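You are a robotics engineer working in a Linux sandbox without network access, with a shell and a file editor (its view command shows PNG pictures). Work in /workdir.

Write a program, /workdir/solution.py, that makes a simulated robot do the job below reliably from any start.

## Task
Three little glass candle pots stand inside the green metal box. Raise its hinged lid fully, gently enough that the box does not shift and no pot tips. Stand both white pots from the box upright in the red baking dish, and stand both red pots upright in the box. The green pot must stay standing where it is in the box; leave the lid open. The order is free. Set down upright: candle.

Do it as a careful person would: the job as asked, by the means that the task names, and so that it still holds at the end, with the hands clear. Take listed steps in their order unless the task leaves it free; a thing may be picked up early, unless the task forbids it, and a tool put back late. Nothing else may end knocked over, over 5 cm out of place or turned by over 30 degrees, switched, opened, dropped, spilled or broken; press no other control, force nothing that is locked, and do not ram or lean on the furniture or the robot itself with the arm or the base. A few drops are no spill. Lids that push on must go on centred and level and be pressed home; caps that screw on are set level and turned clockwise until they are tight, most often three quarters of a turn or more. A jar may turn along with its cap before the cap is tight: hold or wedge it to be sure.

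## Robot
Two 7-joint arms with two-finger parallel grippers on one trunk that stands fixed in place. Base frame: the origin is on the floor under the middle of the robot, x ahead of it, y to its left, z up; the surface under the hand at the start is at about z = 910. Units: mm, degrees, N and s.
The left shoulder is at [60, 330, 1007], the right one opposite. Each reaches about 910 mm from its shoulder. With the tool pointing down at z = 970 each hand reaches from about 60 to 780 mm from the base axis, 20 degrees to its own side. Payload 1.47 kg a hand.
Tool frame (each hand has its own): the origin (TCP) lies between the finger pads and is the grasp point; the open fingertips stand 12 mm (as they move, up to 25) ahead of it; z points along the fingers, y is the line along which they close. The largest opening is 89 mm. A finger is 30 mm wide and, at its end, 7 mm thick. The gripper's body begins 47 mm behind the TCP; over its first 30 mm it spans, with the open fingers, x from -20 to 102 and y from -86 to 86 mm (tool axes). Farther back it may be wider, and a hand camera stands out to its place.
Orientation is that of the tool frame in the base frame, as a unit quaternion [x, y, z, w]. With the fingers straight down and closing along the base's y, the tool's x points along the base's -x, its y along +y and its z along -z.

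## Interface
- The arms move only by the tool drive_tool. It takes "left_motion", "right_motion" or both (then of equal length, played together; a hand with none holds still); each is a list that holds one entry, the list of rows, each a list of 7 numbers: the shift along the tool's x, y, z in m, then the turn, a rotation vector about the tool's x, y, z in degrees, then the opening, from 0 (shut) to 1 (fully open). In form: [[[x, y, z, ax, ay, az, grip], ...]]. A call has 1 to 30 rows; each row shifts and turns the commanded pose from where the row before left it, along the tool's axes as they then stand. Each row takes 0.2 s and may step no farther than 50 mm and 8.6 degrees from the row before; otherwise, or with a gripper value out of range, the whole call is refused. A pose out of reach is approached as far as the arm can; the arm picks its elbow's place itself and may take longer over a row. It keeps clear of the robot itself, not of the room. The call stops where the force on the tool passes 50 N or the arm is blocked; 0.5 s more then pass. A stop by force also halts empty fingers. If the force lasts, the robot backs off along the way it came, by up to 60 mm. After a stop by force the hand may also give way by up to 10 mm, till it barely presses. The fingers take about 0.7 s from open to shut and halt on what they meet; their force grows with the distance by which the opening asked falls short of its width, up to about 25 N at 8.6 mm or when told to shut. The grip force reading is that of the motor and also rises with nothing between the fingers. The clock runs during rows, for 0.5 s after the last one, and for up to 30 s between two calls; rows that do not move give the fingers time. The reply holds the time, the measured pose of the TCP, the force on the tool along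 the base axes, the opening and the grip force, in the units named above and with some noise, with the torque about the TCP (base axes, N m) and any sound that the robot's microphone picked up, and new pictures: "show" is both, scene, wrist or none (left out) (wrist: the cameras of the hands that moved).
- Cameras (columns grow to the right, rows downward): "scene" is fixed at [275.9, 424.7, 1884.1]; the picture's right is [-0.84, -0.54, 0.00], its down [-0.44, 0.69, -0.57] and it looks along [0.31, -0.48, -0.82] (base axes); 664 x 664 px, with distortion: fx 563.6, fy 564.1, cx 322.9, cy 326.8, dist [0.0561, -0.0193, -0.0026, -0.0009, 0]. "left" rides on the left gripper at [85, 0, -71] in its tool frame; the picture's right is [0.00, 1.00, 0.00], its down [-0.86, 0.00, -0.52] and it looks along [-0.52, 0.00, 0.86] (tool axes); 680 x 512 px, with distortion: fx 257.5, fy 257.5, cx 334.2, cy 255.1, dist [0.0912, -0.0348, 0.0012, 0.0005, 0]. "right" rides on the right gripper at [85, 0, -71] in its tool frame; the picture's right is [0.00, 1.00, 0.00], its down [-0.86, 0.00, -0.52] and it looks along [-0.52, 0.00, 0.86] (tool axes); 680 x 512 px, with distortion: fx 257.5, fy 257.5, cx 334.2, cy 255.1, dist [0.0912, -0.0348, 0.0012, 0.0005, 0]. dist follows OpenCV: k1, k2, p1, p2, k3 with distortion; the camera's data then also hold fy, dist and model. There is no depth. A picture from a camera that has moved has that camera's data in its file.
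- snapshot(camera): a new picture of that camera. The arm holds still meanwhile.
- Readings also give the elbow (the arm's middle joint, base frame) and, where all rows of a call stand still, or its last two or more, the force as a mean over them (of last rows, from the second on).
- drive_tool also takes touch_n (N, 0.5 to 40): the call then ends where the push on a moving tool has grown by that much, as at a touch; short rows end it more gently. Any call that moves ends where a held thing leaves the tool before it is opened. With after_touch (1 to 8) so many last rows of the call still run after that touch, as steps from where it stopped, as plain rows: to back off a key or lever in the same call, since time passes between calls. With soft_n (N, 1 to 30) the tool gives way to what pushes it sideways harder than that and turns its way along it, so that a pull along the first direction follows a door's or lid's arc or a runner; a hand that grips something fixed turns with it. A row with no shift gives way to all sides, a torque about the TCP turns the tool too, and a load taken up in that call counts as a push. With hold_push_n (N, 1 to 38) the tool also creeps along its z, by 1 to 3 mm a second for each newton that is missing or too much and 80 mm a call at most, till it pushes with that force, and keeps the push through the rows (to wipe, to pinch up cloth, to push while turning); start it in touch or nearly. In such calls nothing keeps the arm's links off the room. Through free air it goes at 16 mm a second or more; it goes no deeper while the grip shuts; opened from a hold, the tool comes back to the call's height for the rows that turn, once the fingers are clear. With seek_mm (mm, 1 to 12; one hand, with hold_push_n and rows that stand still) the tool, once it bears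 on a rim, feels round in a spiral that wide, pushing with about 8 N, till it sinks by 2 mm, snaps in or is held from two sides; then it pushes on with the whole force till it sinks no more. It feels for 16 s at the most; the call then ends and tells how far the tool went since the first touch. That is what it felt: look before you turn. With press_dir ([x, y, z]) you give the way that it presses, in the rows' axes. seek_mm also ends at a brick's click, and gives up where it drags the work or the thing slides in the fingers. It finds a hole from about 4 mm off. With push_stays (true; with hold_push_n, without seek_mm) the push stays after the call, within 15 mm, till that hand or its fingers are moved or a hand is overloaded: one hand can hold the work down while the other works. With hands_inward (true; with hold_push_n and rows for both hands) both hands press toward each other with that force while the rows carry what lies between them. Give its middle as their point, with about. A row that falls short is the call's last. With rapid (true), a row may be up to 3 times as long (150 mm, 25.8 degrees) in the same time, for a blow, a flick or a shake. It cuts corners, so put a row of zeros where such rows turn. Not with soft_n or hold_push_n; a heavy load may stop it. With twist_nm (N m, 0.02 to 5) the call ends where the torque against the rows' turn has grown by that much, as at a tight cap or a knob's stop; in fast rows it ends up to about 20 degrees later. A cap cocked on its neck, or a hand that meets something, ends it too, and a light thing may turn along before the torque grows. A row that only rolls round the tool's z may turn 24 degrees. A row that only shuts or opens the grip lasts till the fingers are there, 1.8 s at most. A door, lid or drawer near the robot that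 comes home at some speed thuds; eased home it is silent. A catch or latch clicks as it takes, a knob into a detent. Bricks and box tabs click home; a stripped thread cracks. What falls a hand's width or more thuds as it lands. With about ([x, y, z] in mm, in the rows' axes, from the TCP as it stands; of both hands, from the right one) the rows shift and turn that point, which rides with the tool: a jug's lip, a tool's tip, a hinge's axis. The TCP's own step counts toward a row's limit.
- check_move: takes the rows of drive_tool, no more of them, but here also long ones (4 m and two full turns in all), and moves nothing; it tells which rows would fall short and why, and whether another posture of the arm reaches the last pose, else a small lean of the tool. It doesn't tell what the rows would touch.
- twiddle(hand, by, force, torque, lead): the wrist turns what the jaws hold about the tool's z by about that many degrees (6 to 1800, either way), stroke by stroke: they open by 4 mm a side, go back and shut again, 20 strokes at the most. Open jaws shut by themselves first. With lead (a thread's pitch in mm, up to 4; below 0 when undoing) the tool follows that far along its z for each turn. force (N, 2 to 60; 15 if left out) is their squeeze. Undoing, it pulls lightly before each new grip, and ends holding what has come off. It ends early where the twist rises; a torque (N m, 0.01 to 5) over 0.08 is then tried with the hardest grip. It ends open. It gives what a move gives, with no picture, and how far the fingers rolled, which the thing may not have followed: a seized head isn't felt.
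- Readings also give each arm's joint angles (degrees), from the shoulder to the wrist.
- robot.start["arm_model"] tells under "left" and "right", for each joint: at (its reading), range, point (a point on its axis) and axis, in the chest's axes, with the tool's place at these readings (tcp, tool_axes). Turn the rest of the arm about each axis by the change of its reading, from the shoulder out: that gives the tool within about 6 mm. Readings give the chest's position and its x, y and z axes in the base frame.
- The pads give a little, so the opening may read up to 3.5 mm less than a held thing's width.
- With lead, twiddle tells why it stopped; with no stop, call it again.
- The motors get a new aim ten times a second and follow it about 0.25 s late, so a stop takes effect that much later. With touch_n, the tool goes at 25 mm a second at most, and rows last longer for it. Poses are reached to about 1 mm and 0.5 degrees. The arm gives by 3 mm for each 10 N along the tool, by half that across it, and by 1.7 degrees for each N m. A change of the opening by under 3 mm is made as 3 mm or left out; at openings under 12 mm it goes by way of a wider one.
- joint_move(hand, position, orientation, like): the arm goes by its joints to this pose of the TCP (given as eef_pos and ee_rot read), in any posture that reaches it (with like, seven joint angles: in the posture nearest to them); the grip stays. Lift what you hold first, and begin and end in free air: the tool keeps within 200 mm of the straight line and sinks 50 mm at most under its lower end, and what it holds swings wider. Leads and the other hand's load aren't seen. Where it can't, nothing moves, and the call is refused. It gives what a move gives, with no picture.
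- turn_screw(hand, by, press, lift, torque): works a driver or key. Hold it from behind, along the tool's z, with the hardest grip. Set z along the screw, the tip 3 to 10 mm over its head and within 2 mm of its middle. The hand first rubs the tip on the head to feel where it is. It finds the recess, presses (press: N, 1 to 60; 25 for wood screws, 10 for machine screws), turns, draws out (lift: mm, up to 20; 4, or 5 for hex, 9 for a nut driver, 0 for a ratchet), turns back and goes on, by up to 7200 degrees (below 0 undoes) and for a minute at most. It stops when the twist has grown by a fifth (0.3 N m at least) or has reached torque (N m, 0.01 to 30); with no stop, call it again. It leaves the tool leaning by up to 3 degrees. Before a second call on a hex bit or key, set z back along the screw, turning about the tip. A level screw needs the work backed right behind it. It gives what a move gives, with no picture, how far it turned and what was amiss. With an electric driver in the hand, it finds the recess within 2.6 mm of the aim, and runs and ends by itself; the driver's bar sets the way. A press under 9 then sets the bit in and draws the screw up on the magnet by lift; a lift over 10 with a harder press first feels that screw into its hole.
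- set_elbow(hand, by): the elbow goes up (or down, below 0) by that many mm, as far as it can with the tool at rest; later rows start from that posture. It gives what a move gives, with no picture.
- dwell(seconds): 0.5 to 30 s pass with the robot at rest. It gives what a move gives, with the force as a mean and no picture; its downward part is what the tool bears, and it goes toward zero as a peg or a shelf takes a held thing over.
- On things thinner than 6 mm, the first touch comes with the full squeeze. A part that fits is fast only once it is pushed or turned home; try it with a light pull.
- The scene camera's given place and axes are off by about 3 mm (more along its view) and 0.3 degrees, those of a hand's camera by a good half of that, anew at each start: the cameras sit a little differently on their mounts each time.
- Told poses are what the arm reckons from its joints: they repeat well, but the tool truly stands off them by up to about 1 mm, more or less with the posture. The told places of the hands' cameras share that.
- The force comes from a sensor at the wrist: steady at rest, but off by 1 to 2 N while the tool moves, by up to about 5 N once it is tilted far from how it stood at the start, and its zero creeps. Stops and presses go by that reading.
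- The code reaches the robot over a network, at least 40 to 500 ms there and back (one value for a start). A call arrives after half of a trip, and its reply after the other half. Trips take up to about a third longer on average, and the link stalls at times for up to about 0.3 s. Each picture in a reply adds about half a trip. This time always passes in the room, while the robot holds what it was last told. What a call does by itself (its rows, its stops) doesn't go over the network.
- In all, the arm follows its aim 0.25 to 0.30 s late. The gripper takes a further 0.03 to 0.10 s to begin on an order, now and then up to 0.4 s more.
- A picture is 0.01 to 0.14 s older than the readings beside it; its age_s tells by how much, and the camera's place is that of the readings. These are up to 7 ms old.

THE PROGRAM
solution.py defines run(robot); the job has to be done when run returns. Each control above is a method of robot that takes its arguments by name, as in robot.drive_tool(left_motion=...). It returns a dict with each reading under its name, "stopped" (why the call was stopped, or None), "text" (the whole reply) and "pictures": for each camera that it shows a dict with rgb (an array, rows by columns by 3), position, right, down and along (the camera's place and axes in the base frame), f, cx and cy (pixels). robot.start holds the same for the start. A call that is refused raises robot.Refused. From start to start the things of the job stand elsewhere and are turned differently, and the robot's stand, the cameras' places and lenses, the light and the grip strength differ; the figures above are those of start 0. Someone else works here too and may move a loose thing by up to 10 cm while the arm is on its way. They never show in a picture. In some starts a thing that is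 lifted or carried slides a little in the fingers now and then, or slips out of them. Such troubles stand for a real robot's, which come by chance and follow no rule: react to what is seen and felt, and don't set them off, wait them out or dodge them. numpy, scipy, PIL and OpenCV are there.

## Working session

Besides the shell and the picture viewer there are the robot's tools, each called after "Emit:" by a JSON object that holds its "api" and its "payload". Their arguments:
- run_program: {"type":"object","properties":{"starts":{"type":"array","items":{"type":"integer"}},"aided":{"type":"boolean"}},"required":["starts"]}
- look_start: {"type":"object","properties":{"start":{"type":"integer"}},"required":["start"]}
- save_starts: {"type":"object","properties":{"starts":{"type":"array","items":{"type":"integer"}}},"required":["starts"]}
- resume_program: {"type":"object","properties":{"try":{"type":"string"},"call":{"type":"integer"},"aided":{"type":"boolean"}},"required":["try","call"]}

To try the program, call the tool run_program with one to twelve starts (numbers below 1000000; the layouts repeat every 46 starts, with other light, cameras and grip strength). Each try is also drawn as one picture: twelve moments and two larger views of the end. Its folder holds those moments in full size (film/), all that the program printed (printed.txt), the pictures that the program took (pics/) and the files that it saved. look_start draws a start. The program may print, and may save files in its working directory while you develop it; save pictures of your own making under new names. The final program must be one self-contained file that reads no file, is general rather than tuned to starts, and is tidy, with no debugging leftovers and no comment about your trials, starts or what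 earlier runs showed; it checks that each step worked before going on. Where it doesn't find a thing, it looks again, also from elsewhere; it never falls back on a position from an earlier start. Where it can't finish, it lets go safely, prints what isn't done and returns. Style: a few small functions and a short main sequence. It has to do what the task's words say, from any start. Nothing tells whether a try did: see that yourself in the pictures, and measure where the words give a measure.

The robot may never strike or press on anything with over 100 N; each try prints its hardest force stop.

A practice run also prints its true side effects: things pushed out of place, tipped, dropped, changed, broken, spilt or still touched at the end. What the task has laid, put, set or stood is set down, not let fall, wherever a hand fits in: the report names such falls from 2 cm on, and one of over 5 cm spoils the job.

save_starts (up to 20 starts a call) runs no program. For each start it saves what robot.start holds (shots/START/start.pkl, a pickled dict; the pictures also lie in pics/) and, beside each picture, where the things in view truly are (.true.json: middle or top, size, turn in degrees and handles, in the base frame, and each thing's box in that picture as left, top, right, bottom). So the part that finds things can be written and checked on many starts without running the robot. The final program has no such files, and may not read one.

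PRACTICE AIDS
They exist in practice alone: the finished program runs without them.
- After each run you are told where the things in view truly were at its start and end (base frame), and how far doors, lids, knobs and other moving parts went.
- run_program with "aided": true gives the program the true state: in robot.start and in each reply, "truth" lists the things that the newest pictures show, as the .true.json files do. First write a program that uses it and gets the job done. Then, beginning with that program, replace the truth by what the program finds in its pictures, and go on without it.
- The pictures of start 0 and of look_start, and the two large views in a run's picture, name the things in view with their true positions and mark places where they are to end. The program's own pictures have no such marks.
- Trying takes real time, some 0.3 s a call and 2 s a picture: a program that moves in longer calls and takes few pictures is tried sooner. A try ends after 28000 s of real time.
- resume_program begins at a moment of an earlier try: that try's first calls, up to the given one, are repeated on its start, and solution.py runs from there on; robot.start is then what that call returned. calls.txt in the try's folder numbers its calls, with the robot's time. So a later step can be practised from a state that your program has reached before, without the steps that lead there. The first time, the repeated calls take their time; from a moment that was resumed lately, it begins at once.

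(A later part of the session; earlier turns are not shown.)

```bash
cd /workdir && ls && ls src dev runs && wc -l src/*.py && cat src/1_head.py src/2_arm.py
```

```text
dev
lay.py
pics
runs
shots
solution.py
src
start0
dev:
aid_hook.py
cam.py
e1.py
e2.py
e3.py
e4.py
kin.py
log_hook.py
mont.py
offline.py
t1.py
t2.py
walls.json
xbase.py

runs:
002_start1
004_start0
005_start0
006_start0
007_start0
008_start0
009_start2

src:
1_head.py
2_arm.py
3_plan.py
4_vision.py
6_steps.py
  129 src/1_head.py
  109 src/2_arm.py
  229 src/3_plan.py
   41 src/4_vision.py
  131 src/6_steps.py
  639 total
"""Open the green cash box, move its two white pots to the red dish and the two red pots into it.

Every round surveys the counter afresh and takes the next step that is still due, so a step
that failed or a thing that was moved is met by the round after it.

Units are mm, degrees and N. A pose is [x, y, z, heading, tilt, roll, gap]: the fingers lean by
tilt from straight down toward heading, and with roll 0 the hand's camera is on the upper side.
"""
from dataclasses import dataclass, field, replace
from itertools import product

import cv2
import numpy as np
from scipy.optimize import least_squares
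from scipy.spatial.transform import Rotation

X, Y, Z, HEADING, TILT, ROLL, GAP = range(7)
SIDE = {"left": 1, "right": -1}
UP = np.array([0.0, 0.0, 1.0])
COUNTER = 910.0
WIDE = 88.8                         # the hand's largest opening

POT_HEIGHT, POT_TOP, POT_FOOT, POT_WAX = 55.0, 25.0, 19.5, 22.5     # height and radii
GRIP_DEPTH = 15.0                   # of the TCP under a pot's rim
GRIP_OPEN, GRIP_SHUT = 62.0, 36.0
LIFT = 90.0

# The box's frame lies under its middle, x toward the hinge. A point of the lid is
# (distance from the hinge toward the lip, height over the lid's lower edge).
BOX_HALF, BOX_FLOOR, BOX_RIM = (83.0, 123.0), 914.0, 963.0
HINGE_X, HINGE_Z, LID_OPEN = 86.0, 964.0, 105.0
LID_FRONT, LID_TOP, LIP = 169.0, 28.0, (176.5, 2.5)
DISH_HALF, DISH_FLOOR, DISH_RIM = (125.0, 85.0), 915.0, 968.0


class Setback(Exception):
    """A step did not go as planned; the next survey shows what is left of it."""


@dataclass(eq=False)
class Pot:
    colour: str
    foot: np.ndarray
    axis: np.ndarray = field(default_factory=UP.copy)

    @property
    def upright(self):
        return self.axis[2] > 0.97


@dataclass
class World:
    box: np.ndarray                 # x, y, yaw
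    lid: float
    dish: np.ndarray                # x, y, yaw
    pots: list
    wall: float = 0.0               # up to this x the room is known to be free

    def without(self, *pots):
        return replace(self, pots=[pot for pot in self.pots if pot not in pots])

    def place_of(self, point):
        for name, frame, half in (("box", self.box, BOX_HALF), ("dish", self.dish, DISH_HALF)):
            if np.all(np.abs(to_frame(frame, point)[:2]) < half):
                return name
        return "counter"

    def floor_at(self, point):
        return {"box": BOX_FLOOR, "dish": DISH_FLOOR, "counter": COUNTER}[self.place_of(point)]


# ---------------------------------------------------------------- geometry

def turn_about(axis, degrees):
    cross = np.cross(np.eye(3), axis)
    angle = np.radians(degrees)[..., None, None]
    return np.eye(3) + np.sin(angle) * cross + (1 - np.cos(angle)) * cross @ cross


def tool_axes(pose):
    return (turn_about(UP, pose[..., HEADING]) @ turn_about([0, 1, 0], 180 - pose[..., TILT])
            @ turn_about(UP, 180 + pose[..., ROLL]))


def to_frame(frame, points):
    return (points - np.array([frame[0], frame[1], 0])) @ turn_about(UP, frame[2])


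def from_frame(frame, points):
    return np.asarray(points, float) @ turn_about(UP, frame[2]).T + [frame[0], frame[1], 0]


def lid_point(angle, out, up, side=0.0):
    """A point of the lid in the box's frame, with the lid raised by angle."""
    cos, sin = np.cos(np.radians(angle)), np.sin(np.radians(angle))
    return np.stack(np.broadcast_arrays(HINGE_X - out * cos + up * sin, side,
                                        HINGE_Z + out * sin + up * cos), -1)


def circle(radius, count):
    angle = np.arange(count) * 2 * np.pi / count
    return radius * np.stack([np.cos(angle), np.sin(angle), 0 * angle], -1)


def moved(pose, shift=(0, 0, 0), gap=None):
    pose = np.array(pose, float)
    pose[..., :3] += shift
    if gap is not None:
        pose[..., GAP] = gap
    return pose


def in_steps(keys, step):
    """The poses from the first key on through the others, at most step mm (or step / 5 degrees) apart."""
    keys = np.stack(np.broadcast_arrays(*keys), -2)
    poses = []
    for i in range(keys.shape[-2] - 1):
        start, change = keys[..., i, :], keys[..., i + 1, :] - keys[..., i, :]
        length = max(np.linalg.norm(change[..., :3], axis=-1).max(), np.abs(change[..., GAP]).max(),
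                     5 * np.abs(change[..., HEADING:GAP]).sum(-1).max())
        count = max(1, int(np.ceil(length / step)))
        poses += [start + change * (k + 1) / count for k in range(count)]
    return np.stack(poses, -2)


def finger_reach(gap):
    """How far the fingertips stand ahead of the TCP: they swing on 55 mm links."""
    return np.sqrt(55.0 ** 2 - (gap / 2 - 8.9) ** 2) - 30.0


# ---------------------------------------------------------------- the arms

class Arm:
    """One arm: its kinematics, the pose that it was last sent to and its latest readings."""

    def __init__(self, robot, name, readings):
        self.robot, self.name, self.side, self.readings = robot, name, SIDE[name], readings
        model = robot.start["arm_model"][name]
        chest, axes = np.array(readings["chest position"]), np.array(readings["chest axes"])
        self.zero, self.range = np.array(model["at"]), np.array(model["range"])
        self.points, self.tcp = chest + model["point"] @ axes, chest + model["tcp"] @ axes
        self.axes, self.tool = model["axis"] @ axes, (model["tool_axes"] @ axes).T
        self.shoulder = self.points[1]
        self.post = np.array([440.0, 320.0 * self.side, 1230.0, -12.0 * self.side, 47.0, 0.0, WIDE])
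        self.pose = self.aim = self.other = None
        self.lens_shift = np.zeros(3)

    def read(self, name):
        return np.array(self.readings[f"{self.name}_{name}"], float)

    @property
    def joints(self):
        return self.read("joint angles")

    def measured(self):
        return self.read("eef_pos"), Rotation.from_quat(self.read("ee_rot")).as_matrix()

    def bearing(self, point):
        return np.degrees(np.arctan2(point[Y] - self.shoulder[Y], point[X] - self.shoulder[X]))

    def forward(self, joints):
        """The TCP, the tool's axes and each joint's point and axis, for arrays of joint angles."""
        turn, shift, points, axes = np.eye(3), np.zeros(3), [], []
        for i in range(7):
            point = turn @ self.points[i] + shift
            turn = turn @ turn_about(self.axes[i], joints[..., i] - self.zero[i])
            shift = point - turn @ self.points[i]
            points.append(point + 0 * shift)
            axes.append(turn @ self.axes[i])
        return turn @ self.tcp + shift, turn @ self.tool, np.stack(points, -2), np.stack(axes, -2)

    def follow(self, joints, poses):
        """The joint angles along paths, moving them as little as can be, and by how much each pose is missed."""
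        joints = np.broadcast_to(joints, poses.shape[:-2] + (7,))
        wanted, trace = tool_axes(poses), []
        for i in range(poses.shape[-2]):
            for _ in range(3):
                tcp, tool, points, axes = self.forward(joints)
                error = np.concatenate([(poses[..., i, :3] - tcp) / 300,
                                        np.cross(tool, wanted[..., i, :, :], axis=-2).sum(-1) / 2], -1)
                rates = np.concatenate([np.cross(axes, tcp[..., None, :] - points) / 300, axes], -1)
                square = np.swapaxes(rates, -1, -2) @ rates + 3e-4 * np.eye(6)
                change = (rates @ np.linalg.solve(square, error[..., None]))[..., 0]
                joints = joints + np.degrees(np.clip(change, -0.3, 0.3))
            trace.append(joints)
        trace = np.stack(trace, -2)
        return trace, np.linalg.norm(self.forward(trace)[0] - poses[..., :3], axis=-1)

    def links(self, joints):
        """Middles of balls of 55 mm radius that cover the arm from the elbow to the hand."""
        tcp, tool, points, axes = self.forward(joints)
        elbow, wrist, flange = points[..., 3, :], points[..., 5, :], points[..., 6, :]
        forearm = axes[..., 4, :] * self.side
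        balls = [wrist + forearm * back for back in (0, 70, 140, 210, 280, 340)]
        balls += [flange - tool[..., 2] * back for back in (-10, 40, 90)]
        return np.stack(balls + [elbow], -2)

    def post_joints(self):
        upright = np.array([15.0, -30.0, 0.0, 110.0, 0.0, 60.0, 0.0])
        return self.follow(upright, np.tile(self.post, (12, 1)))[0][-1]

    def take_post(self):
        """Go by the joints, through free air, to where the hand waits and looks."""
        quaternion = Rotation.from_matrix(tool_axes(self.post)).as_quat()
        reply = self.robot.joint_move(hand=self.name, position=self.post[:3].tolist(),
                                      orientation=quaternion.tolist(), like=self.post_joints().tolist())
        self.readings.update(reply)
        self.pose, self.aim = moved(self.post, gap=self.read("finger_gap")), self.measured()
        if np.linalg.norm(self.aim[0] - self.post[:3]) > 10:
            raise Setback(f"the {self.name} hand did not get to its post")
        self.drive(self.post, rest=2)

    def drive(self, *keys, step=40.0, rest=0, **options):
        """Move through the key poses and stand still for rest rows. Tells why it stopped early, or None."""
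        poses = in_steps([self.pose, *keys] + [keys[-1]] * rest, step)
        for part in np.array_split(poses, -(-len(poses) // 30)):
            rows = []
            for pose in part:
                (place, axes), self.aim = self.aim, (pose[:3], tool_axes(pose))
                turn = Rotation.from_matrix(axes.T @ self.aim[1]).as_rotvec(degrees=True)
                rows.append(np.r_[(pose[:3] - place) @ axes / 1000, turn, min(1, pose[GAP] / WIDE)].tolist())
            reply = self.robot.drive_tool(**{f"{self.name}_motion": [rows]}, **options)
            self.readings.update(reply)
            place, axes = self.measured()
            if reply["stopped"] or np.linalg.norm(place - self.aim[0]) > 6:
                passed = np.vstack([self.pose, part])
                off = (np.linalg.norm(passed[:, :3] - place, axis=1)
                       + 200 * np.linalg.norm(tool_axes(passed) - axes, axis=(1, 2)))
                self.pose, self.aim = np.r_[place, passed[off.argmin(), 3:]], (place, axes)
                return reply["stopped"] or "fell short"
            self.pose = part[-1]
        return None

    def move(self, *keys, **options):
        stopped = self.drive(*keys, **options)
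        if stopped:
            raise Setback(f"the {self.name} hand's move ended early: {stopped}")
```

```bash
cd /workdir && cat src/3_plan.py src/4_vision.py
```

```text
# ---------------------------------------------------------------- clearance and routes

def hand_points(gap):
    """Points on the hand in the tool's frame for arrays of openings, and the room that each needs."""
    half, tip = gap / 2, finger_reach(gap)
    knee = 86 - 0.36 * (WIDE - gap)
    finger = [(half + out, tip - back) for out, back in
              ((0, 0), (7, 0), (0, 13), (13, 12), (0, 26), (13, 24), (0, 38), (14, 34), (21, 44))]
    finger += [((half + 21 + knee) / 2, (tip - 94) / 2), (knee, -52), (knee - 5, -75)]
    points = [(x, s * y, z) for y, z in finger for x in (-15, 0, 15) for s in (-1, 1)]
    room = [2.0] * len(points)
    body = list(product((-25, 25), (-50, -25, 0, 25, 50), (-47,)))
    body += product((-32, 32), (-52, -26, 0, 26, 52), (-68, -100, -130))
    body += product((-58,), (-28, 0, 28), (-80, -100, -120))
    body += [(x, y, z) for x, z in ((97, -66), (110, -88), (76, -77), (55, -100), (-45, -80)) for y in (-14, 14)]
    points += body
    room += [8.0] * len(body)
    return np.stack([np.stack(np.broadcast_arrays(*point, gap)[:3], -1) for point in points], -2), np.array(room)


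def off_block(offset, half, corner=0.0):
    """Signed distance from a block, or from a rectangle, with rounded corners."""
    over = np.abs(offset) - half + corner
    return np.linalg.norm(np.maximum(over, 0), axis=-1) + np.minimum(over.max(-1), 0) - corner


def off_tray(local, half, corner, rim, taper):
    height = local[..., 2] - rim
    across = off_block(local[..., :2], half, corner) + 1.5 - taper * np.minimum(height, 0)
    return np.hypot(across, np.maximum(height, 0)) - 1.5


def off_lid(local, angle):
    offset = local - lid_point(angle, 0, 0)
    along, normal = lid_point(angle, 1, 0) - lid_point(angle, 0, 0), lid_point(angle, 0, 1) - lid_point(angle, 0, 0)
    inside = np.stack([offset @ along - 88, offset[..., 1], offset @ normal - 14], -1)
    return np.minimum(off_block(inside, (89, 124, 14)), off_block(inside - (0, 0, 22), (5, 55, 8)))


def off_pot(points, pot):
    offset = points - pot.foot
    height = offset @ pot.axis
    radius = np.linalg.norm(offset - height[..., None] * pot.axis, axis=-1)
    return off_block(np.stack([radius, height - 30], -1), (POT_TOP, 30))


def off_things(world, points):
    """Distance from the things on the counter and from the back wall, with its sill and blinds."""
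    local = to_frame(world.dish, points)
    ear = np.abs(local - (0, 0, DISH_RIM - 3)) - (DISH_HALF[0] + 12, 0, 0)
    distances = [off_tray(local, DISH_HALF, 30, DISH_RIM, 0.2), off_block(ear, (13, 35, 3))]
    for proud, height in ((0, COUNTER), (20, 1128), (52, 1165)):
        distances.append(np.hypot(np.maximum(world.wall - proud - points[..., X], 0),
                                  np.maximum(height - points[..., Z], 0)))
    if world.lid is not None:
        local = to_frame(world.box, points)
        distances += [off_tray(local, BOX_HALF, 8, BOX_RIM, 0.13), off_lid(local, world.lid)]
    return np.min(distances + [off_pot(points, pot) for pot in world.pots], 0)


def rate(arm, world, joints, poses, load=None):
    """Costs of paths (inf if they touch something or overtax the arm) and the joint angles at their ends.

    load holds points on a carried pot, from the TCP in the tool's axes."""
    trace, miss = arm.follow(joints, poses)
    axes = np.swapaxes(tool_axes(poses), -1, -2)
    local, needs = hand_points(poses[..., GAP])
    hand, links = local @ axes + poses[..., None, :3], arm.links(trace)
    room = np.minimum((np.minimum(off_things(world, hand), hand[..., 2] - COUNTER - 4) - needs).min(-1),
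                      np.minimum(off_things(world, links), links[..., 2] - COUNTER).min(-1) - 70)
    if load is not None:
        room = np.minimum(room, off_things(world, load @ axes + poses[..., None, :3]).min(-1) - 3)
    rival = np.vstack([arm.other.links(arm.other.joints), arm.other.read("eef_pos")])
    own = np.concatenate([links, poses[..., None, :3]], -2)
    room = np.minimum(room, np.linalg.norm(own[..., None, :] - rival, axis=-1).min((-1, -2)) - 170).min(-1)

    slack = np.minimum(trace - arm.range[:, 0], arm.range[:, 1] - trace).min((-1, -2))
    bend, wrist = trace[..., 3].min(-1), np.abs(trace[..., 5]).min(-1)
    swing = np.abs(np.diff(trace, axis=-2, prepend=trace[..., :1, :])).max((-1, -2))
    fine = (room > 0) & (miss.max(-1) < 1) & (slack > 12) & (bend > 33) & (swing < 22)
    cost = (np.maximum(14 - room, 0) ** 2 / 20 + np.maximum(55 - bend, 0) / 8 + np.maximum(25 - wrist, 0) / 10
            + np.maximum(40 - slack, 0) / 10)
    return np.where(fine, cost, np.inf), trace[..., -1, :]


def route(arm, world, joints, start, end, load=None):
    """Key poses of the best free way from start to end and the joint angles there, or None."""
    ways = []
    for nearer, level in product((np.inf, min(start[X], end[X]), world.box[0] - 50, world.box[0] - 170),
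                                 (0, 1090, 1160)):
        bends = np.array([start, end])
        bends[:, X], bends[:, Z] = np.minimum(bends[:, X], nearer), np.maximum(bends[:, Z], level)
        ways.append([start, *bends, end])
    ways = np.array(ways)
    cost, ends = rate(arm, world, joints, in_steps(np.swapaxes(ways, 0, 1), 25), load)
    cost = cost + np.linalg.norm(np.diff(ways[..., :3], axis=1), axis=-1).sum(1) / 100
    best = cost.argmin()
    return (list(ways[best, 1:]), ends[best]) if np.isfinite(cost[best]) else None


def travel(arm, world, end, load=None):
    way = route(arm, world, arm.joints, arm.pose, end, load)
    if way is None:
        raise Setback(f"no free way for the {arm.name} hand")
    arm.move(*way[0], step=40 if load is None else 22)


def rate_from_post(arm, world, keys, step, load=None):
    """Costs of paths that the arm would begin in the posture it gets on coming from its post."""
    joints = arm.follow(arm.post_joints(), in_steps([arm.post, keys[0]], 70))[0][..., -1, :]
    return rate(arm, world, joints, in_steps([keys[0], *keys], step), load)[0]


# ---------------------------------------------------------------- planning a pot's move

def descents(arm, foot, tilt):
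    """Ways to come down on a standing pot, each as three poses: hovering, just over the grip, at the grip."""
    place = foot + (POT_HEIGHT - GRIP_DEPTH) * UP
    grips = np.array([[*place, arm.bearing(foot) + turn, tilt, 0, GRIP_OPEN] for turn in range(-90, 91, 10)])
    return np.vstack([np.stack([moved(grips, (-short, 0, LIFT)), moved(grips, 25 * UP), grips], 1)
                      for short in (0, 45)])


def pot_points(tilt):
    """Points on an upright pot in a hand that leans by tilt, in the tool's frame."""
    points = np.vstack([circle(POT_TOP, 12) + GRIP_DEPTH * UP, circle(23, 12) - 12 * UP,
                        circle(POT_FOOT, 12) + (GRIP_DEPTH - POT_HEIGHT) * UP])
    return points @ tool_axes(np.array([0, 0, 0, 0, tilt, 0, 0.0]))


def rank_descents(arm, world, spots, tilt, load=None):
    """(cost, descent) for any of the spots, which are given as (cost, foot), best first."""
    ways = np.vstack([descents(arm, foot, tilt) for _, foot in spots])
    cost = np.repeat([cost for cost, _ in spots], len(ways) // len(spots))
    cost = cost + [abs(grip[HEADING] - arm.bearing(grip)) / 45 + (grip[X] - over[X]) / 60 for over, _, grip in ways]
    cost = cost + rate_from_post(arm, world, list(np.swapaxes(ways, 0, 1)), 20, load)
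    return [(cost[i], ways[i]) for i in np.argsort(cost) if np.isfinite(cost[i])]


def free_spots(world, place):
    """(cost, foot) of the spots in the box, in the dish or on the counter where a pot can stand."""
    if place == "box":
        frame, spots = world.box, [(abs(x) / 25, (x, y, BOX_FLOOR)) for x in (0, -25) for y in (-74, 0, 74)]
    elif place == "dish":
        frame, spots = world.dish, [(0, (x, 0, DISH_FLOOR)) for x in (-45, 45)]
        spots += [(2, (x, y, DISH_FLOOR)) for x, y in ((0, 0), (-65, -15), (-65, 15), (65, -15), (65, 15))]
    else:
        frame, spots = world.box, [(y / 200, (x, y, COUNTER)) for x in (-60, -15, 30) for y in (190, 225, 260)]
    spots = [(cost, from_frame(frame, foot)) for cost, foot in spots]
    apart = 110 if place == "counter" else 62
    return [(cost, foot) for cost, foot in spots if world.place_of(foot) == place
            and all(np.linalg.norm((pot.foot - foot)[:2]) > apart for pot in world.pots)]


def plan_carry(arms, world, pot, place):
    """(cost, arm, descent) of the best way to take up a standing pot for a place, or None."""
    rest = world.without(pot)
    spots, plans = free_spots(rest, place), []
    for arm in sorted(arms, key=lambda arm: -arm.side * (pot.foot + spots[0][1])[Y]) if spots else ():
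        options = []
        for tilt in (22, 30, 14, 38, 46, 54):
            if options and min(option[0] for option in options) < 3.5:
                break
            takes = rank_descents(arm, rest, [(0, pot.foot)], tilt)
            puts = rank_descents(arm, rest, spots, tilt, pot_points(tilt)) if takes else []
            options += [(take[0] + put[0] + abs(tilt - 22) / 16, take[1], put[1])
                        for take, put in product(takes[:2], puts[:3])]
        for cost, take, put in sorted(options, key=lambda option: option[0])[:10]:
            way = route(arm, world, arm.post_joints(), arm.post, take[0])
            if way and route(arm, rest, way[1], take[0], put[0], pot_points(take[0, TILT])):
                plans.append((cost, arm, take))
                break
        if plans and plans[0][0] < 6:
            break
    return min(plans, key=lambda plan: plan[0], default=None)


# ---------------------------------------------------------------- planning the lid's raising

def fork_pose(box, arm, edge, pitch, heading, depth, gap):
    """The pose with one finger over the other and a point of the box on the lower one, depth from its tip."""
    pose = np.array([0, 0, 0, box[2] + heading, 90 - pitch, 90 * arm.side, gap])
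    pose[:3] = from_frame(box, edge) - tool_axes(pose) @ [0, arm.side * gap / 2, finger_reach(gap) - depth]
    return pose


def lid_path(box, arm, side, first_pitch, last_pitch, last_heading, last_angle):
    """Key poses to get a finger under the lip, to lift it a little, to swing the lid up, and to draw back.

    The lip keeps its place on the finger while the lid is heavy, as rubbing would drag the box. Then the
    fingers close loosely round the lid's edge, so that the upper one holds it back when it tips over."""
    def at(angle, point, depth, gap):
        late = np.clip((angle - 45) / 45, 0, 1)
        pitch = np.interp(angle, (0, 40, 90), (first_pitch, 42, last_pitch))
        return fork_pose(box, arm, lid_point(angle, *point, side), pitch, late * last_heading, depth, gap)

    depth = (LIP[0] - LID_FRONT - 1) / np.cos(np.radians(first_pitch))
    under = moved(at(0, LIP, depth, 80), -5 * UP)
    before = moved(under, -25 * tool_axes(under)[:, 2])
    swing = [at(angle, LIP, depth, 80) for angle in range(0, 43, 6)]
    swing += [at(angle, *key) for angle, *key in (
        (48, (172, 1), 12, 80), (54, (166, 0), 16, 76), (60, (166, 0), 22, 60), (66, (166, 0), 27, 44),
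        (72, (166, 0), 29, 34), (78, (165, 0), 28, 34), (84, (163, 0), 26, 34), (90, (161, 0), 24, 36),
        (95, (159, 0), 22, 38), (100, (157, 0), 20, 40)) if angle <= last_angle]
    loose = moved(swing[-1], gap=70)
    return [moved(before, 70 * UP), before, under], swing[:3], swing[3:], [loose, moved(loose, -70 * tool_axes(loose)[:, 2])]


def plan_lid(arms, world):
    """(cost, arm, settings of lid_path) for the best way to raise the lid, or None."""
    options = []
    for arm, last_angle in product(arms, (100, 95, 90)):
        if any(option[1] is arm for option in options):
            continue
        settings = [(side, first, last, turn * arm.bearing(world.box), last_angle) for side, first, last, turn in
                    product((-27, 27), (35, 42, 50), (34, 40, 46, 52), (0, 0.6))]
        keys = np.array([sum(lid_path(world.box, arm, *setting), []) for setting in settings])
        cost = rate_from_post(arm, replace(world, lid=None), list(np.swapaxes(keys, 0, 1)), 25)
        cost += [(first - 35) / 8 + (52 - last) / 6 + abs(heading) / 6 + (100 - last_angle)
                 for _, first, last, heading, _ in settings]
        if np.isfinite(cost.min()):
            options.append((cost.min(), arm, settings[cost.argmin()]))
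    return min(options, key=lambda option: option[0], default=None)


def blocks_lid(world, pot):
    return off_lid(to_frame(world.box, pot.foot + circle(POT_TOP, 12) + POT_HEIGHT * UP), LID_OPEN).min() < 20


# ---------------------------------------------------------------- pictures

class View:
    """A picture with its camera, and maps of how red, green and pale it is."""

    def __init__(self, picture, shift=(0, 0, 0)):
        self.axes = np.array([picture["right"], picture["down"], picture["along"]], float)
        self.eye = np.array(picture["position"], float) + np.asarray(shift) @ self.axes
        self.focal = np.array([picture["f"], picture.get("fy", picture["f"])])
        self.middle = np.array([picture["cx"], picture["cy"]])
        self.dist = np.array(picture.get("dist", np.zeros(5)), float)
        self.rgb = cv2.GaussianBlur(np.asarray(picture["rgb"], np.float32), (0, 0), 0.6)
        self.size = np.array(self.rgb.shape[1::-1])
        self.pale = self.rgb.min(-1)

    def project(self, points):
        local = (points - self.eye) @ self.axes.T
        x, y = np.moveaxis(local[..., :2] / np.maximum(local[..., 2:], 1), -1, 0)
        k1, k2, p1, p2, k3 = self.dist
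        r = np.minimum(x * x + y * y, 3)
        gain = 1 + r * (k1 + r * (k2 + r * k3))
        return self.middle + self.focal * np.stack([x * gain + 2 * p1 * x * y + p2 * (r + 2 * x * x),
                                                    y * gain + 2 * p2 * x * y + p1 * (r + 2 * y * y)], -1)

    def sample(self, image, pixels):
        """The image's values at the pixels, nan outside it."""
        pixels = pixels.reshape(pixels.shape[0], -1, 2).astype(np.float32)
        return cv2.remap(image, pixels, None, cv2.INTER_LINEAR, borderValue=np.nan)


def find_wall(views):
    """The back wall's x, from the counter's front edge, where the dark floor ends."""
    x = np.arange(200.0, 700.0, 2.0)
    strips = []
    for view in views:
        grid = np.stack(np.broadcast_arrays(x[:, None], view.eye[Y] + np.arange(-350, 350, 5), COUNTER), -1)
        strips.append(np.nan_to_num(view.sample(view.pale, view.project(grid))))
    level = np.percentile(np.hstack(strips), 70, axis=1)
    return x[np.cumsum(level - 0.6 * np.median(level[x > 500])).argmin()] + 590
```

```bash
cd /workdir && cat src/6_steps.py dev/aid_hook.py dev/log_hook.py dev/offline.py dev/cam.py dev/t2.py
```

```text
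# ---------------------------------------------------------------- the steps

def go_home(arm, world):
    """Back to the post, and into the posture that the plans start from."""
    if not np.allclose(arm.pose, arm.post):
        travel(arm, world, arm.post)
        if np.abs(arm.joints - arm.post_joints()).max() > 15:
            arm.take_post()


def raise_lid(arm, world, settings):
    """Lift the lid by its lip with one finger and ease it over to its stop."""
    travel(arm, world, np.array([world.box[0] - 60, world.box[1], 1090, 0, 31, 0, WIDE]))
    world = look_at_box(arm, world)
    approach, lift, swing, leave = lid_path(world.box, arm, *settings)
    travel(arm, world, approach[0])
    arm.move(approach[1], step=20, rest=3)
    check_box(arm, world)
    unloaded = arm.read("ft_force")[2]
    try:
        arm.move(approach[2], step=4, touch_n=2.5)
        arm.move(*lift, step=3, rest=3)
        if arm.read("ft_force")[2] > unloaded - 0.6:
            raise Setback("the lid did not come up with the finger")
    except Setback:
        arm.move(moved(arm.pose, (0, 0, min(0, approach[2][Z] - arm.pose[Z]))), approach[1], step=4)
        raise
    arm.move(*swing, step=6, rest=2)
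    arm.move(leave[0], step=4, rest=4)
    arm.move(leave[1], step=15)


def holds_pot(arm):
    return arm.pose[GAP] < 40 < arm.read("finger_gap") < 54


def take_up(arm, world, pot, descent):
    travel(arm, world, descent[0])
    arm.move(descent[0], rest=2)
    seen = look_at_pot(arm, world, pot)
    if seen is None or np.linalg.norm(seen.foot - pot.foot) > 12:
        raise Setback(f"the {pot.colour} pot is not where it was")
    over, near, grip = moved(descent, seen.foot - pot.foot)
    arm.move(over, near, grip, step=6, touch_n=6)
    arm.move(moved(grip, gap=GRIP_SHUT), step=6, rest=3)
    if not holds_pot(arm):
        raise Setback(f"the fingers missed the {pot.colour} pot")
    arm.move(moved(near, gap=GRIP_SHUT), moved(over, gap=GRIP_SHUT), step=10, rest=2)


def set_down(arm, world, place):
    """Carry the held pot over a free spot, lower it until it stands, and let go."""
    tilt = arm.pose[TILT]
    load = pot_points(tilt)
    for _ in range(3):
        puts = rank_descents(arm, world, free_spots(world, place), tilt, load)
        ways = (moved(way, gap=GRIP_SHUT) for _, way in puts[:10])
        way = next((way for way in ways if route(arm, world, arm.joints, arm.pose, way[0], load)), None)
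        if way is None:
            raise Setback(f"no free spot for the pot in the {place}")
        travel(arm, world, way[0], load)
        arm.move(way[0], rest=2)
        world, shift = look_at_place(arm, world, place, way[2])
        if np.linalg.norm(shift) < 10:
            break
    over, near, stand = moved(way, shift)
    if not holds_pot(arm):
        raise Setback("the pot slipped out of the fingers")
    arm.move(over, near, step=10, rest=2)
    touched = arm.drive(moved(stand, -6 * UP), step=2, touch_n=3)
    arm.move(moved(arm.pose, gap=GRIP_OPEN), step=6, rest=2)
    arm.move(moved(near, gap=GRIP_OPEN), moved(over, gap=GRIP_OPEN), step=12)


def carry(arm, world, pot, descent, place):
    take_up(arm, world, pot, descent)
    set_down(arm, world.without(pot), place)


GOAL = {"white": "dish", "red": "box"}


def due(world):
    return [pot for pot in world.pots
            if pot.colour in GOAL and not (pot.upright and world.place_of(pot.foot) == GOAL[pot.colour])]


def next_step(arms, world):
    """The function and the arguments of the step to take now."""
    pots = sorted(due(world), key=lambda pot: (pot.colour != "white", -pot.foot[X]))
    if world.lid < LID_OPEN:
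        lid = plan_lid(arms, world)
        for pot in pots:
            direct = plan_carry(arms, replace(world, lid=LID_OPEN), pot, "box")
            in_front = (lid is None or lid[0] > 6) and pot.foot[X] < world.box[0] and abs(pot.foot[Y] - world.box[1]) < 110
            if in_front or blocks_lid(world, pot) or direct is None:
                aside = plan_carry(arms, world, pot, "counter")
                if aside:
                    return carry, (aside[1], world, pot, aside[2], "counter")
        if lid is None:
            raise Setback("no way to raise the lid")
        return raise_lid, (lid[1], world, lid[2])
    for pot in pots:
        for place in (GOAL[pot.colour], "counter"):
            plan = plan_carry(arms, world, pot, place)
            if plan:
                return carry, (plan[1], world, pot, plan[2], place)
    raise Setback("no way to move the pots that are left")


def run(robot):
    readings = dict(robot.start)
    arms = [Arm(robot, name, readings) for name in SIDE]
    arms[0].other, arms[1].other = arms[1], arms[0]
    for arm in arms:
        arm.take_post()
    for _ in range(12):
        world = survey(arms)
        if world.lid == LID_OPEN and not due(world):
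            return
        step, arguments = next_step(arms, world)
        try:
            step(*arguments)
        except Setback as setback:
            print(setback)
            arm = arguments[0]
            arm.drive(moved(arm.pose, gap=max(arm.pose[GAP], GRIP_OPEN)), rest=2)
            arm.drive(moved(arm.pose, (0, 0, max(0, 1050 - arm.pose[Z]))), step=10)
        after = replace(world, lid=LID_OPEN) if step is raise_lid else world.without(arguments[2])
        go_home(arguments[0], after)


# ======== true state in place of perception
def _snap(arm, cam=None):
    r = arm.robot.snapshot(camera=cam or arm.name)
    return r['truth'], View(r['pictures'][cam or arm.name])
def _pots(T, views, world):
    out=[]
    for t in T:
        if t['name']!='votive candle': continue
        foot=np.array([*t['centre'][:2], t['foot_top_z'][0]],float)
        if any(np.linalg.norm(foot-p.foot)<10 for p in out): continue
        if t['tilt']>10: print('TILTED',t)
        col=None
        if world.place_of(foot)=='box' and abs(foot[1]-world.box[1])<20: col='green'
        else:
            v=[view.rgb[tuple(np.clip(view.project(foot+circle(23.8,24)+54*UP).round().astype(int),0,view.size-1).T[::-1])] for view in views]
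            red=max(np.mean((c[:,0]-c[:,1])/(c[:,0]+c[:,1]+1)) for c in v)
            col='white' if world.place_of(foot)=='dish' else 'red' if red>0.12 else 'white'
        out.append(Pot(col,foot))
    return out
def _frames(T, world):
    for t in T:
        if t['name']=='cash box lid':
            yaw=np.degrees(np.arctan2(-t['axis'][0],t['axis'][1]))
            world.box=np.r_[(np.array(t['pivot'])-turn_about(UP,yaw)@[86,0,0])[:2],yaw]; world.lid=105. if t['now']>100 else 0.
        if t['name']=='dish': world.dish=np.array([*t['top'][:2],t['yaw']])
    return world
def survey(arms):
    looks=[_snap(a) for a in arms]; T=sum([l[0] for l in looks],[]); views=[l[1] for l in looks]
    w=_frames(T,World(None,0,None,[],find_wall(views)))
    w.pots=[p for p in _pots(T,views,w) if w.lid or w.place_of(p.foot)!='box']
    return w
def look_at_box(arm, world):
    arm.move(arm.pose,rest=2)
    return _frames(_snap(arm)[0],replace(world))
def check_box(arm, world):
    _snap(arm)
def look_at_pot(arm, world, pot):
    T,v=_snap(arm)
    return min(_pots(T,[v],world),key=lambda p:np.linalg.norm(p.foot-pot.foot),default=None)
def look_at_place(arm, world, place, pose):
    T,v=_snap(arm); new=_frames(T,replace(world))
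    print('HELD',[(np.array(t['centre'])-arm.read('eef_pos'),t['tilt']) for t in T if t['name']=='votive candle' and t['centre'][2]>970])
    a,b=(world.dish,new.dish) if place=='dish' else (world.box,new.box)
    return new, from_frame(b,to_frame(a,pose[:3]))-pose[:3]


# ======== development logging
import pickle as _pk, re as _re, time as _time
np.set_printoptions(precision=1, suppress=True, linewidth=200)
class _Logged:
    def __init__(s, robot):
        s._r = robot; s.start = robot.start; s.Refused = robot.Refused; s.n = 0; s.truth = robot.start.get('truth'); s.last = dict(robot.start); s.k=0
    def __getattr__(s, name):
        f = getattr(s._r, name)
        def call(**kw):
            import sys
            r = f(**kw); s.k+=1
            s.last.update(r); s.truth = r.get('truth', s.truth)
            fr = sys._getframe(1); names=[]
            while fr and fr.f_code.co_name not in ('run',): names.append(fr.f_code.co_name); fr=fr.f_back
            tag='/'.join(n for n in names[::-1] if n not in ('drive','move','<listcomp>','<genexpr>'))
            if name in ('drive_tool','joint_move'):
                h = kw.get('hand') or ('left' if 'left_motion' in kw else 'right')
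                extra = {k: v for k, v in r.items() if not _re.match(r'(left|right)(_| joints allow)|chest|truth|pictures|text|time|stopped', k)}
                lid = [(t['now'], t['pivot'][:2]) for t in (s.truth or []) if t['name']=='cash box lid'] if 'lid' in tag else ''
                print(f"#{s.k} {r['time']:.0f}s {tag} {h[0]} {np.array(r[h+'_eef_pos'])} F{r[h+'_ft_force']} g{r[h+'_finger_gap']}/{r[h+'_gripper_force']:.0f} q{np.array(r[h+'_joint angles']).round().astype(int)}", r['stopped'] or '', extra or '', lid)
            for c, p in (r.get('pictures') or {}).items():
                s.n += 1
                _pk.dump(dict(cam=c, pic={k:v for k,v in p.items() if k!='rgb'}, png=cv2.imencode('.png',p['rgb'])[1], truth=r.get('truth'), tag=tag, call=s.k,
                              readings={k: v for k, v in s.last.items() if k not in ('pictures','truth','text','arm_model')}), open(f'look{s.n:03d}.pkl', 'wb'))
            return r
        return call
_run = run
_next = next_step
def next_step(arms, world):
    t=_time.process_time()
    print('WORLD box', world.box, 'lid', world.lid, 'dish', world.dish, 'wall', world.wall, [(p.colour, p.foot.round(1).tolist(), '' if p.upright else p.axis.round(2)) for p in world.pots])
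    step, a = _next(arms, world)
    print('STEP', step.__name__, a[0].name, [(x.colour, x.foot) if isinstance(x, Pot) else x[2] if isinstance(x,np.ndarray) else x for x in a[2:]], f'{_time.process_time()-t:.1f}s')
    return step, a
def run(robot):
    _run(_Logged(robot))
    print('END')
import sys,json,pickle,time,glob,numpy as np
ns={}
def build(parts=None):
    src=''.join(open(f).read() for f in (parts or sorted(glob.glob('/workdir/src/*.py'))))
    import types; m=types.ModuleType('sol'); sys.modules['sol']=m; exec(compile(src,'sol','exec'),m.__dict__); return m
class FakeRobot:
    def __init__(s,n): s.start=pickle.load(open(f'/workdir/shots/{n}/start.pkl','rb'))
def truth(n):
    th={}
    for c in ['scene','left','right']:
        for t in json.load(open(f'/workdir/shots/{n}/pics/000_{c}.true.json'))['things']:
            th[(t['name'],tuple(t.get('centre',t.get('top'))))]=t
    return list(th.values())
def world_of(S,n):
    T=truth(n); lid=[t for t in T if t['name']=='cash box lid'][0]; d=[t for t in T if t['name']=='dish'][0]
    pots=[S.Pot('red',np.array([*t['centre'][:2],910.])) for t in T if t['name']=='votive candle']
    w=S.World(np.array([lid['pivot'][0]-86,lid['pivot'][1],0.]),0.,np.array([*d['top'][:2],d['yaw']]),pots)
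    w.wall=WALLS[n]
    return w
def arms_of(S,n):
    r=FakeRobot(n); rd=dict(r.start); arms=[S.Arm(r,h,rd) for h in ('left','right')]
    arms[0].other,arms[1].other=arms[1],arms[0]
    for a in arms:
        rd[a.name+'_joint angles']=a.post_joints(); rd[a.name+'_eef_pos']=a.post[:3]; a.pose=a.post.copy()
    return arms

import os
WALLS=json.load(open('/workdir/dev/walls.json')) if os.path.exists('/workdir/dev/walls.json') else None
import json, numpy as np, cv2
from PIL import Image
def load(path):
    p=json.load(open(path.replace('.png','.json'))); p={k:(np.array(v,float) if isinstance(v,list) else v) for k,v in p.items()}
    p['rgb']=np.array(Image.open(path).convert('RGB')); return p
def axes(p): return np.array([p['right'],p['down'],p['along']])
def project(p,P):
    c=(np.asarray(P,float)-p['position'])@axes(p).T
    x=c[...,0]/c[...,2]; y=c[...,1]/c[...,2]; k1,k2,p1,p2,k3=p['dist']; r=x*x+y*y
    g=1+k1*r+k2*r*r+k3*r**3
    return np.stack([p['f']*(x*g+2*p1*x*y+p2*(r+2*x*x))+p['cx'],p['fy']*(y*g+p1*(r+2*y*y)+2*p2*x*y)+p['cy']],-1)
def ray(p,uv):
    K=np.array([[p['f'],0,p['cx']],[0,p['fy'],p['cy']],[0,0,1]])
    n=cv2.undistortPointsIter(np.array(uv,float).reshape(-1,1,2),K,np.array(p['dist'],float),None,None,(3,50,1e-9)).reshape(-1,2)
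    return np.c_[n,np.ones(len(n))]@axes(p)
def onplane(p,uv,ax,val):
    d=ray(p,uv); return p['position']+d*((val-p['position'][ax])/d[:,ax])[:,None]
def tri(obs):
    A=np.zeros((3,3));b=np.zeros(3)
    for p,uv in obs:
        d=ray(p,uv)[0]; d/=np.linalg.norm(d); M=np.eye(3)-np.outer(d,d); A+=M;b+=M@p['position']
    return np.linalg.solve(A,b)
def rectify(p,org,ex,ey,w,h,res):
    u,v=np.meshgrid(np.arange(int(w/res))*res,np.arange(int(h/res))*res)
    P=np.array(org,float)+u[...,None]*np.array(ex,float)+v[...,None]*np.array(ey,float)
    uv=project(p,P).astype(np.float32)
    return cv2.remap(p['rgb'],uv[...,0],uv[...,1],cv2.INTER_CUBIC)
import sys; sys.path.insert(0,'dev')
from offline import *
from dataclasses import replace
S=build(); np.set_printoptions(precision=0,suppress=True,linewidth=200)
def f(p): return 'NONE' if p is None else f'{p[1].name[0]} c{p[0]:.1f} '+(f'h{p[2][3]:.0f} t{p[2][4]:.0f}' if isinstance(p[2],np.ndarray) else str(np.round(p[2])))
for n in map(int,sys.argv[1:]):
    t0=time.time(); w=world_of(S,n); arms=arms_of(S,n)
    if n==0: print([a.post_joints() for a in arms])
    o=f'{n} lid: {f(S.plan_lid(arms,w))} |'
    ins=[S.Pot(c,S.from_frame(w.box,[0,y,914])) for c,y in (('white',-75),('green',0),('white',75))]
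    wo=replace(w,lid=105.,pots=w.pots+ins)
    for p in (ins[0],ins[2]): o+=f' W {f(S.plan_carry(arms,wo,p,"dish"))}'
    wo=replace(w,lid=105.,pots=w.pots+ins[1:2])
    for p in w.pots:
        pl=S.plan_carry(arms,wo,p,"box"); o+=f' | R{p.foot[:2]} {f(pl)} {"BLOCKS" if S.blocks_lid(w,p) else ""}'
        if pl is None or pl[0]>10: o+=f' stage {f(S.plan_carry(arms,w,p,"counter"))}'
    print(o,f'{time.time()-t0:.0f}s',flush=True)
```

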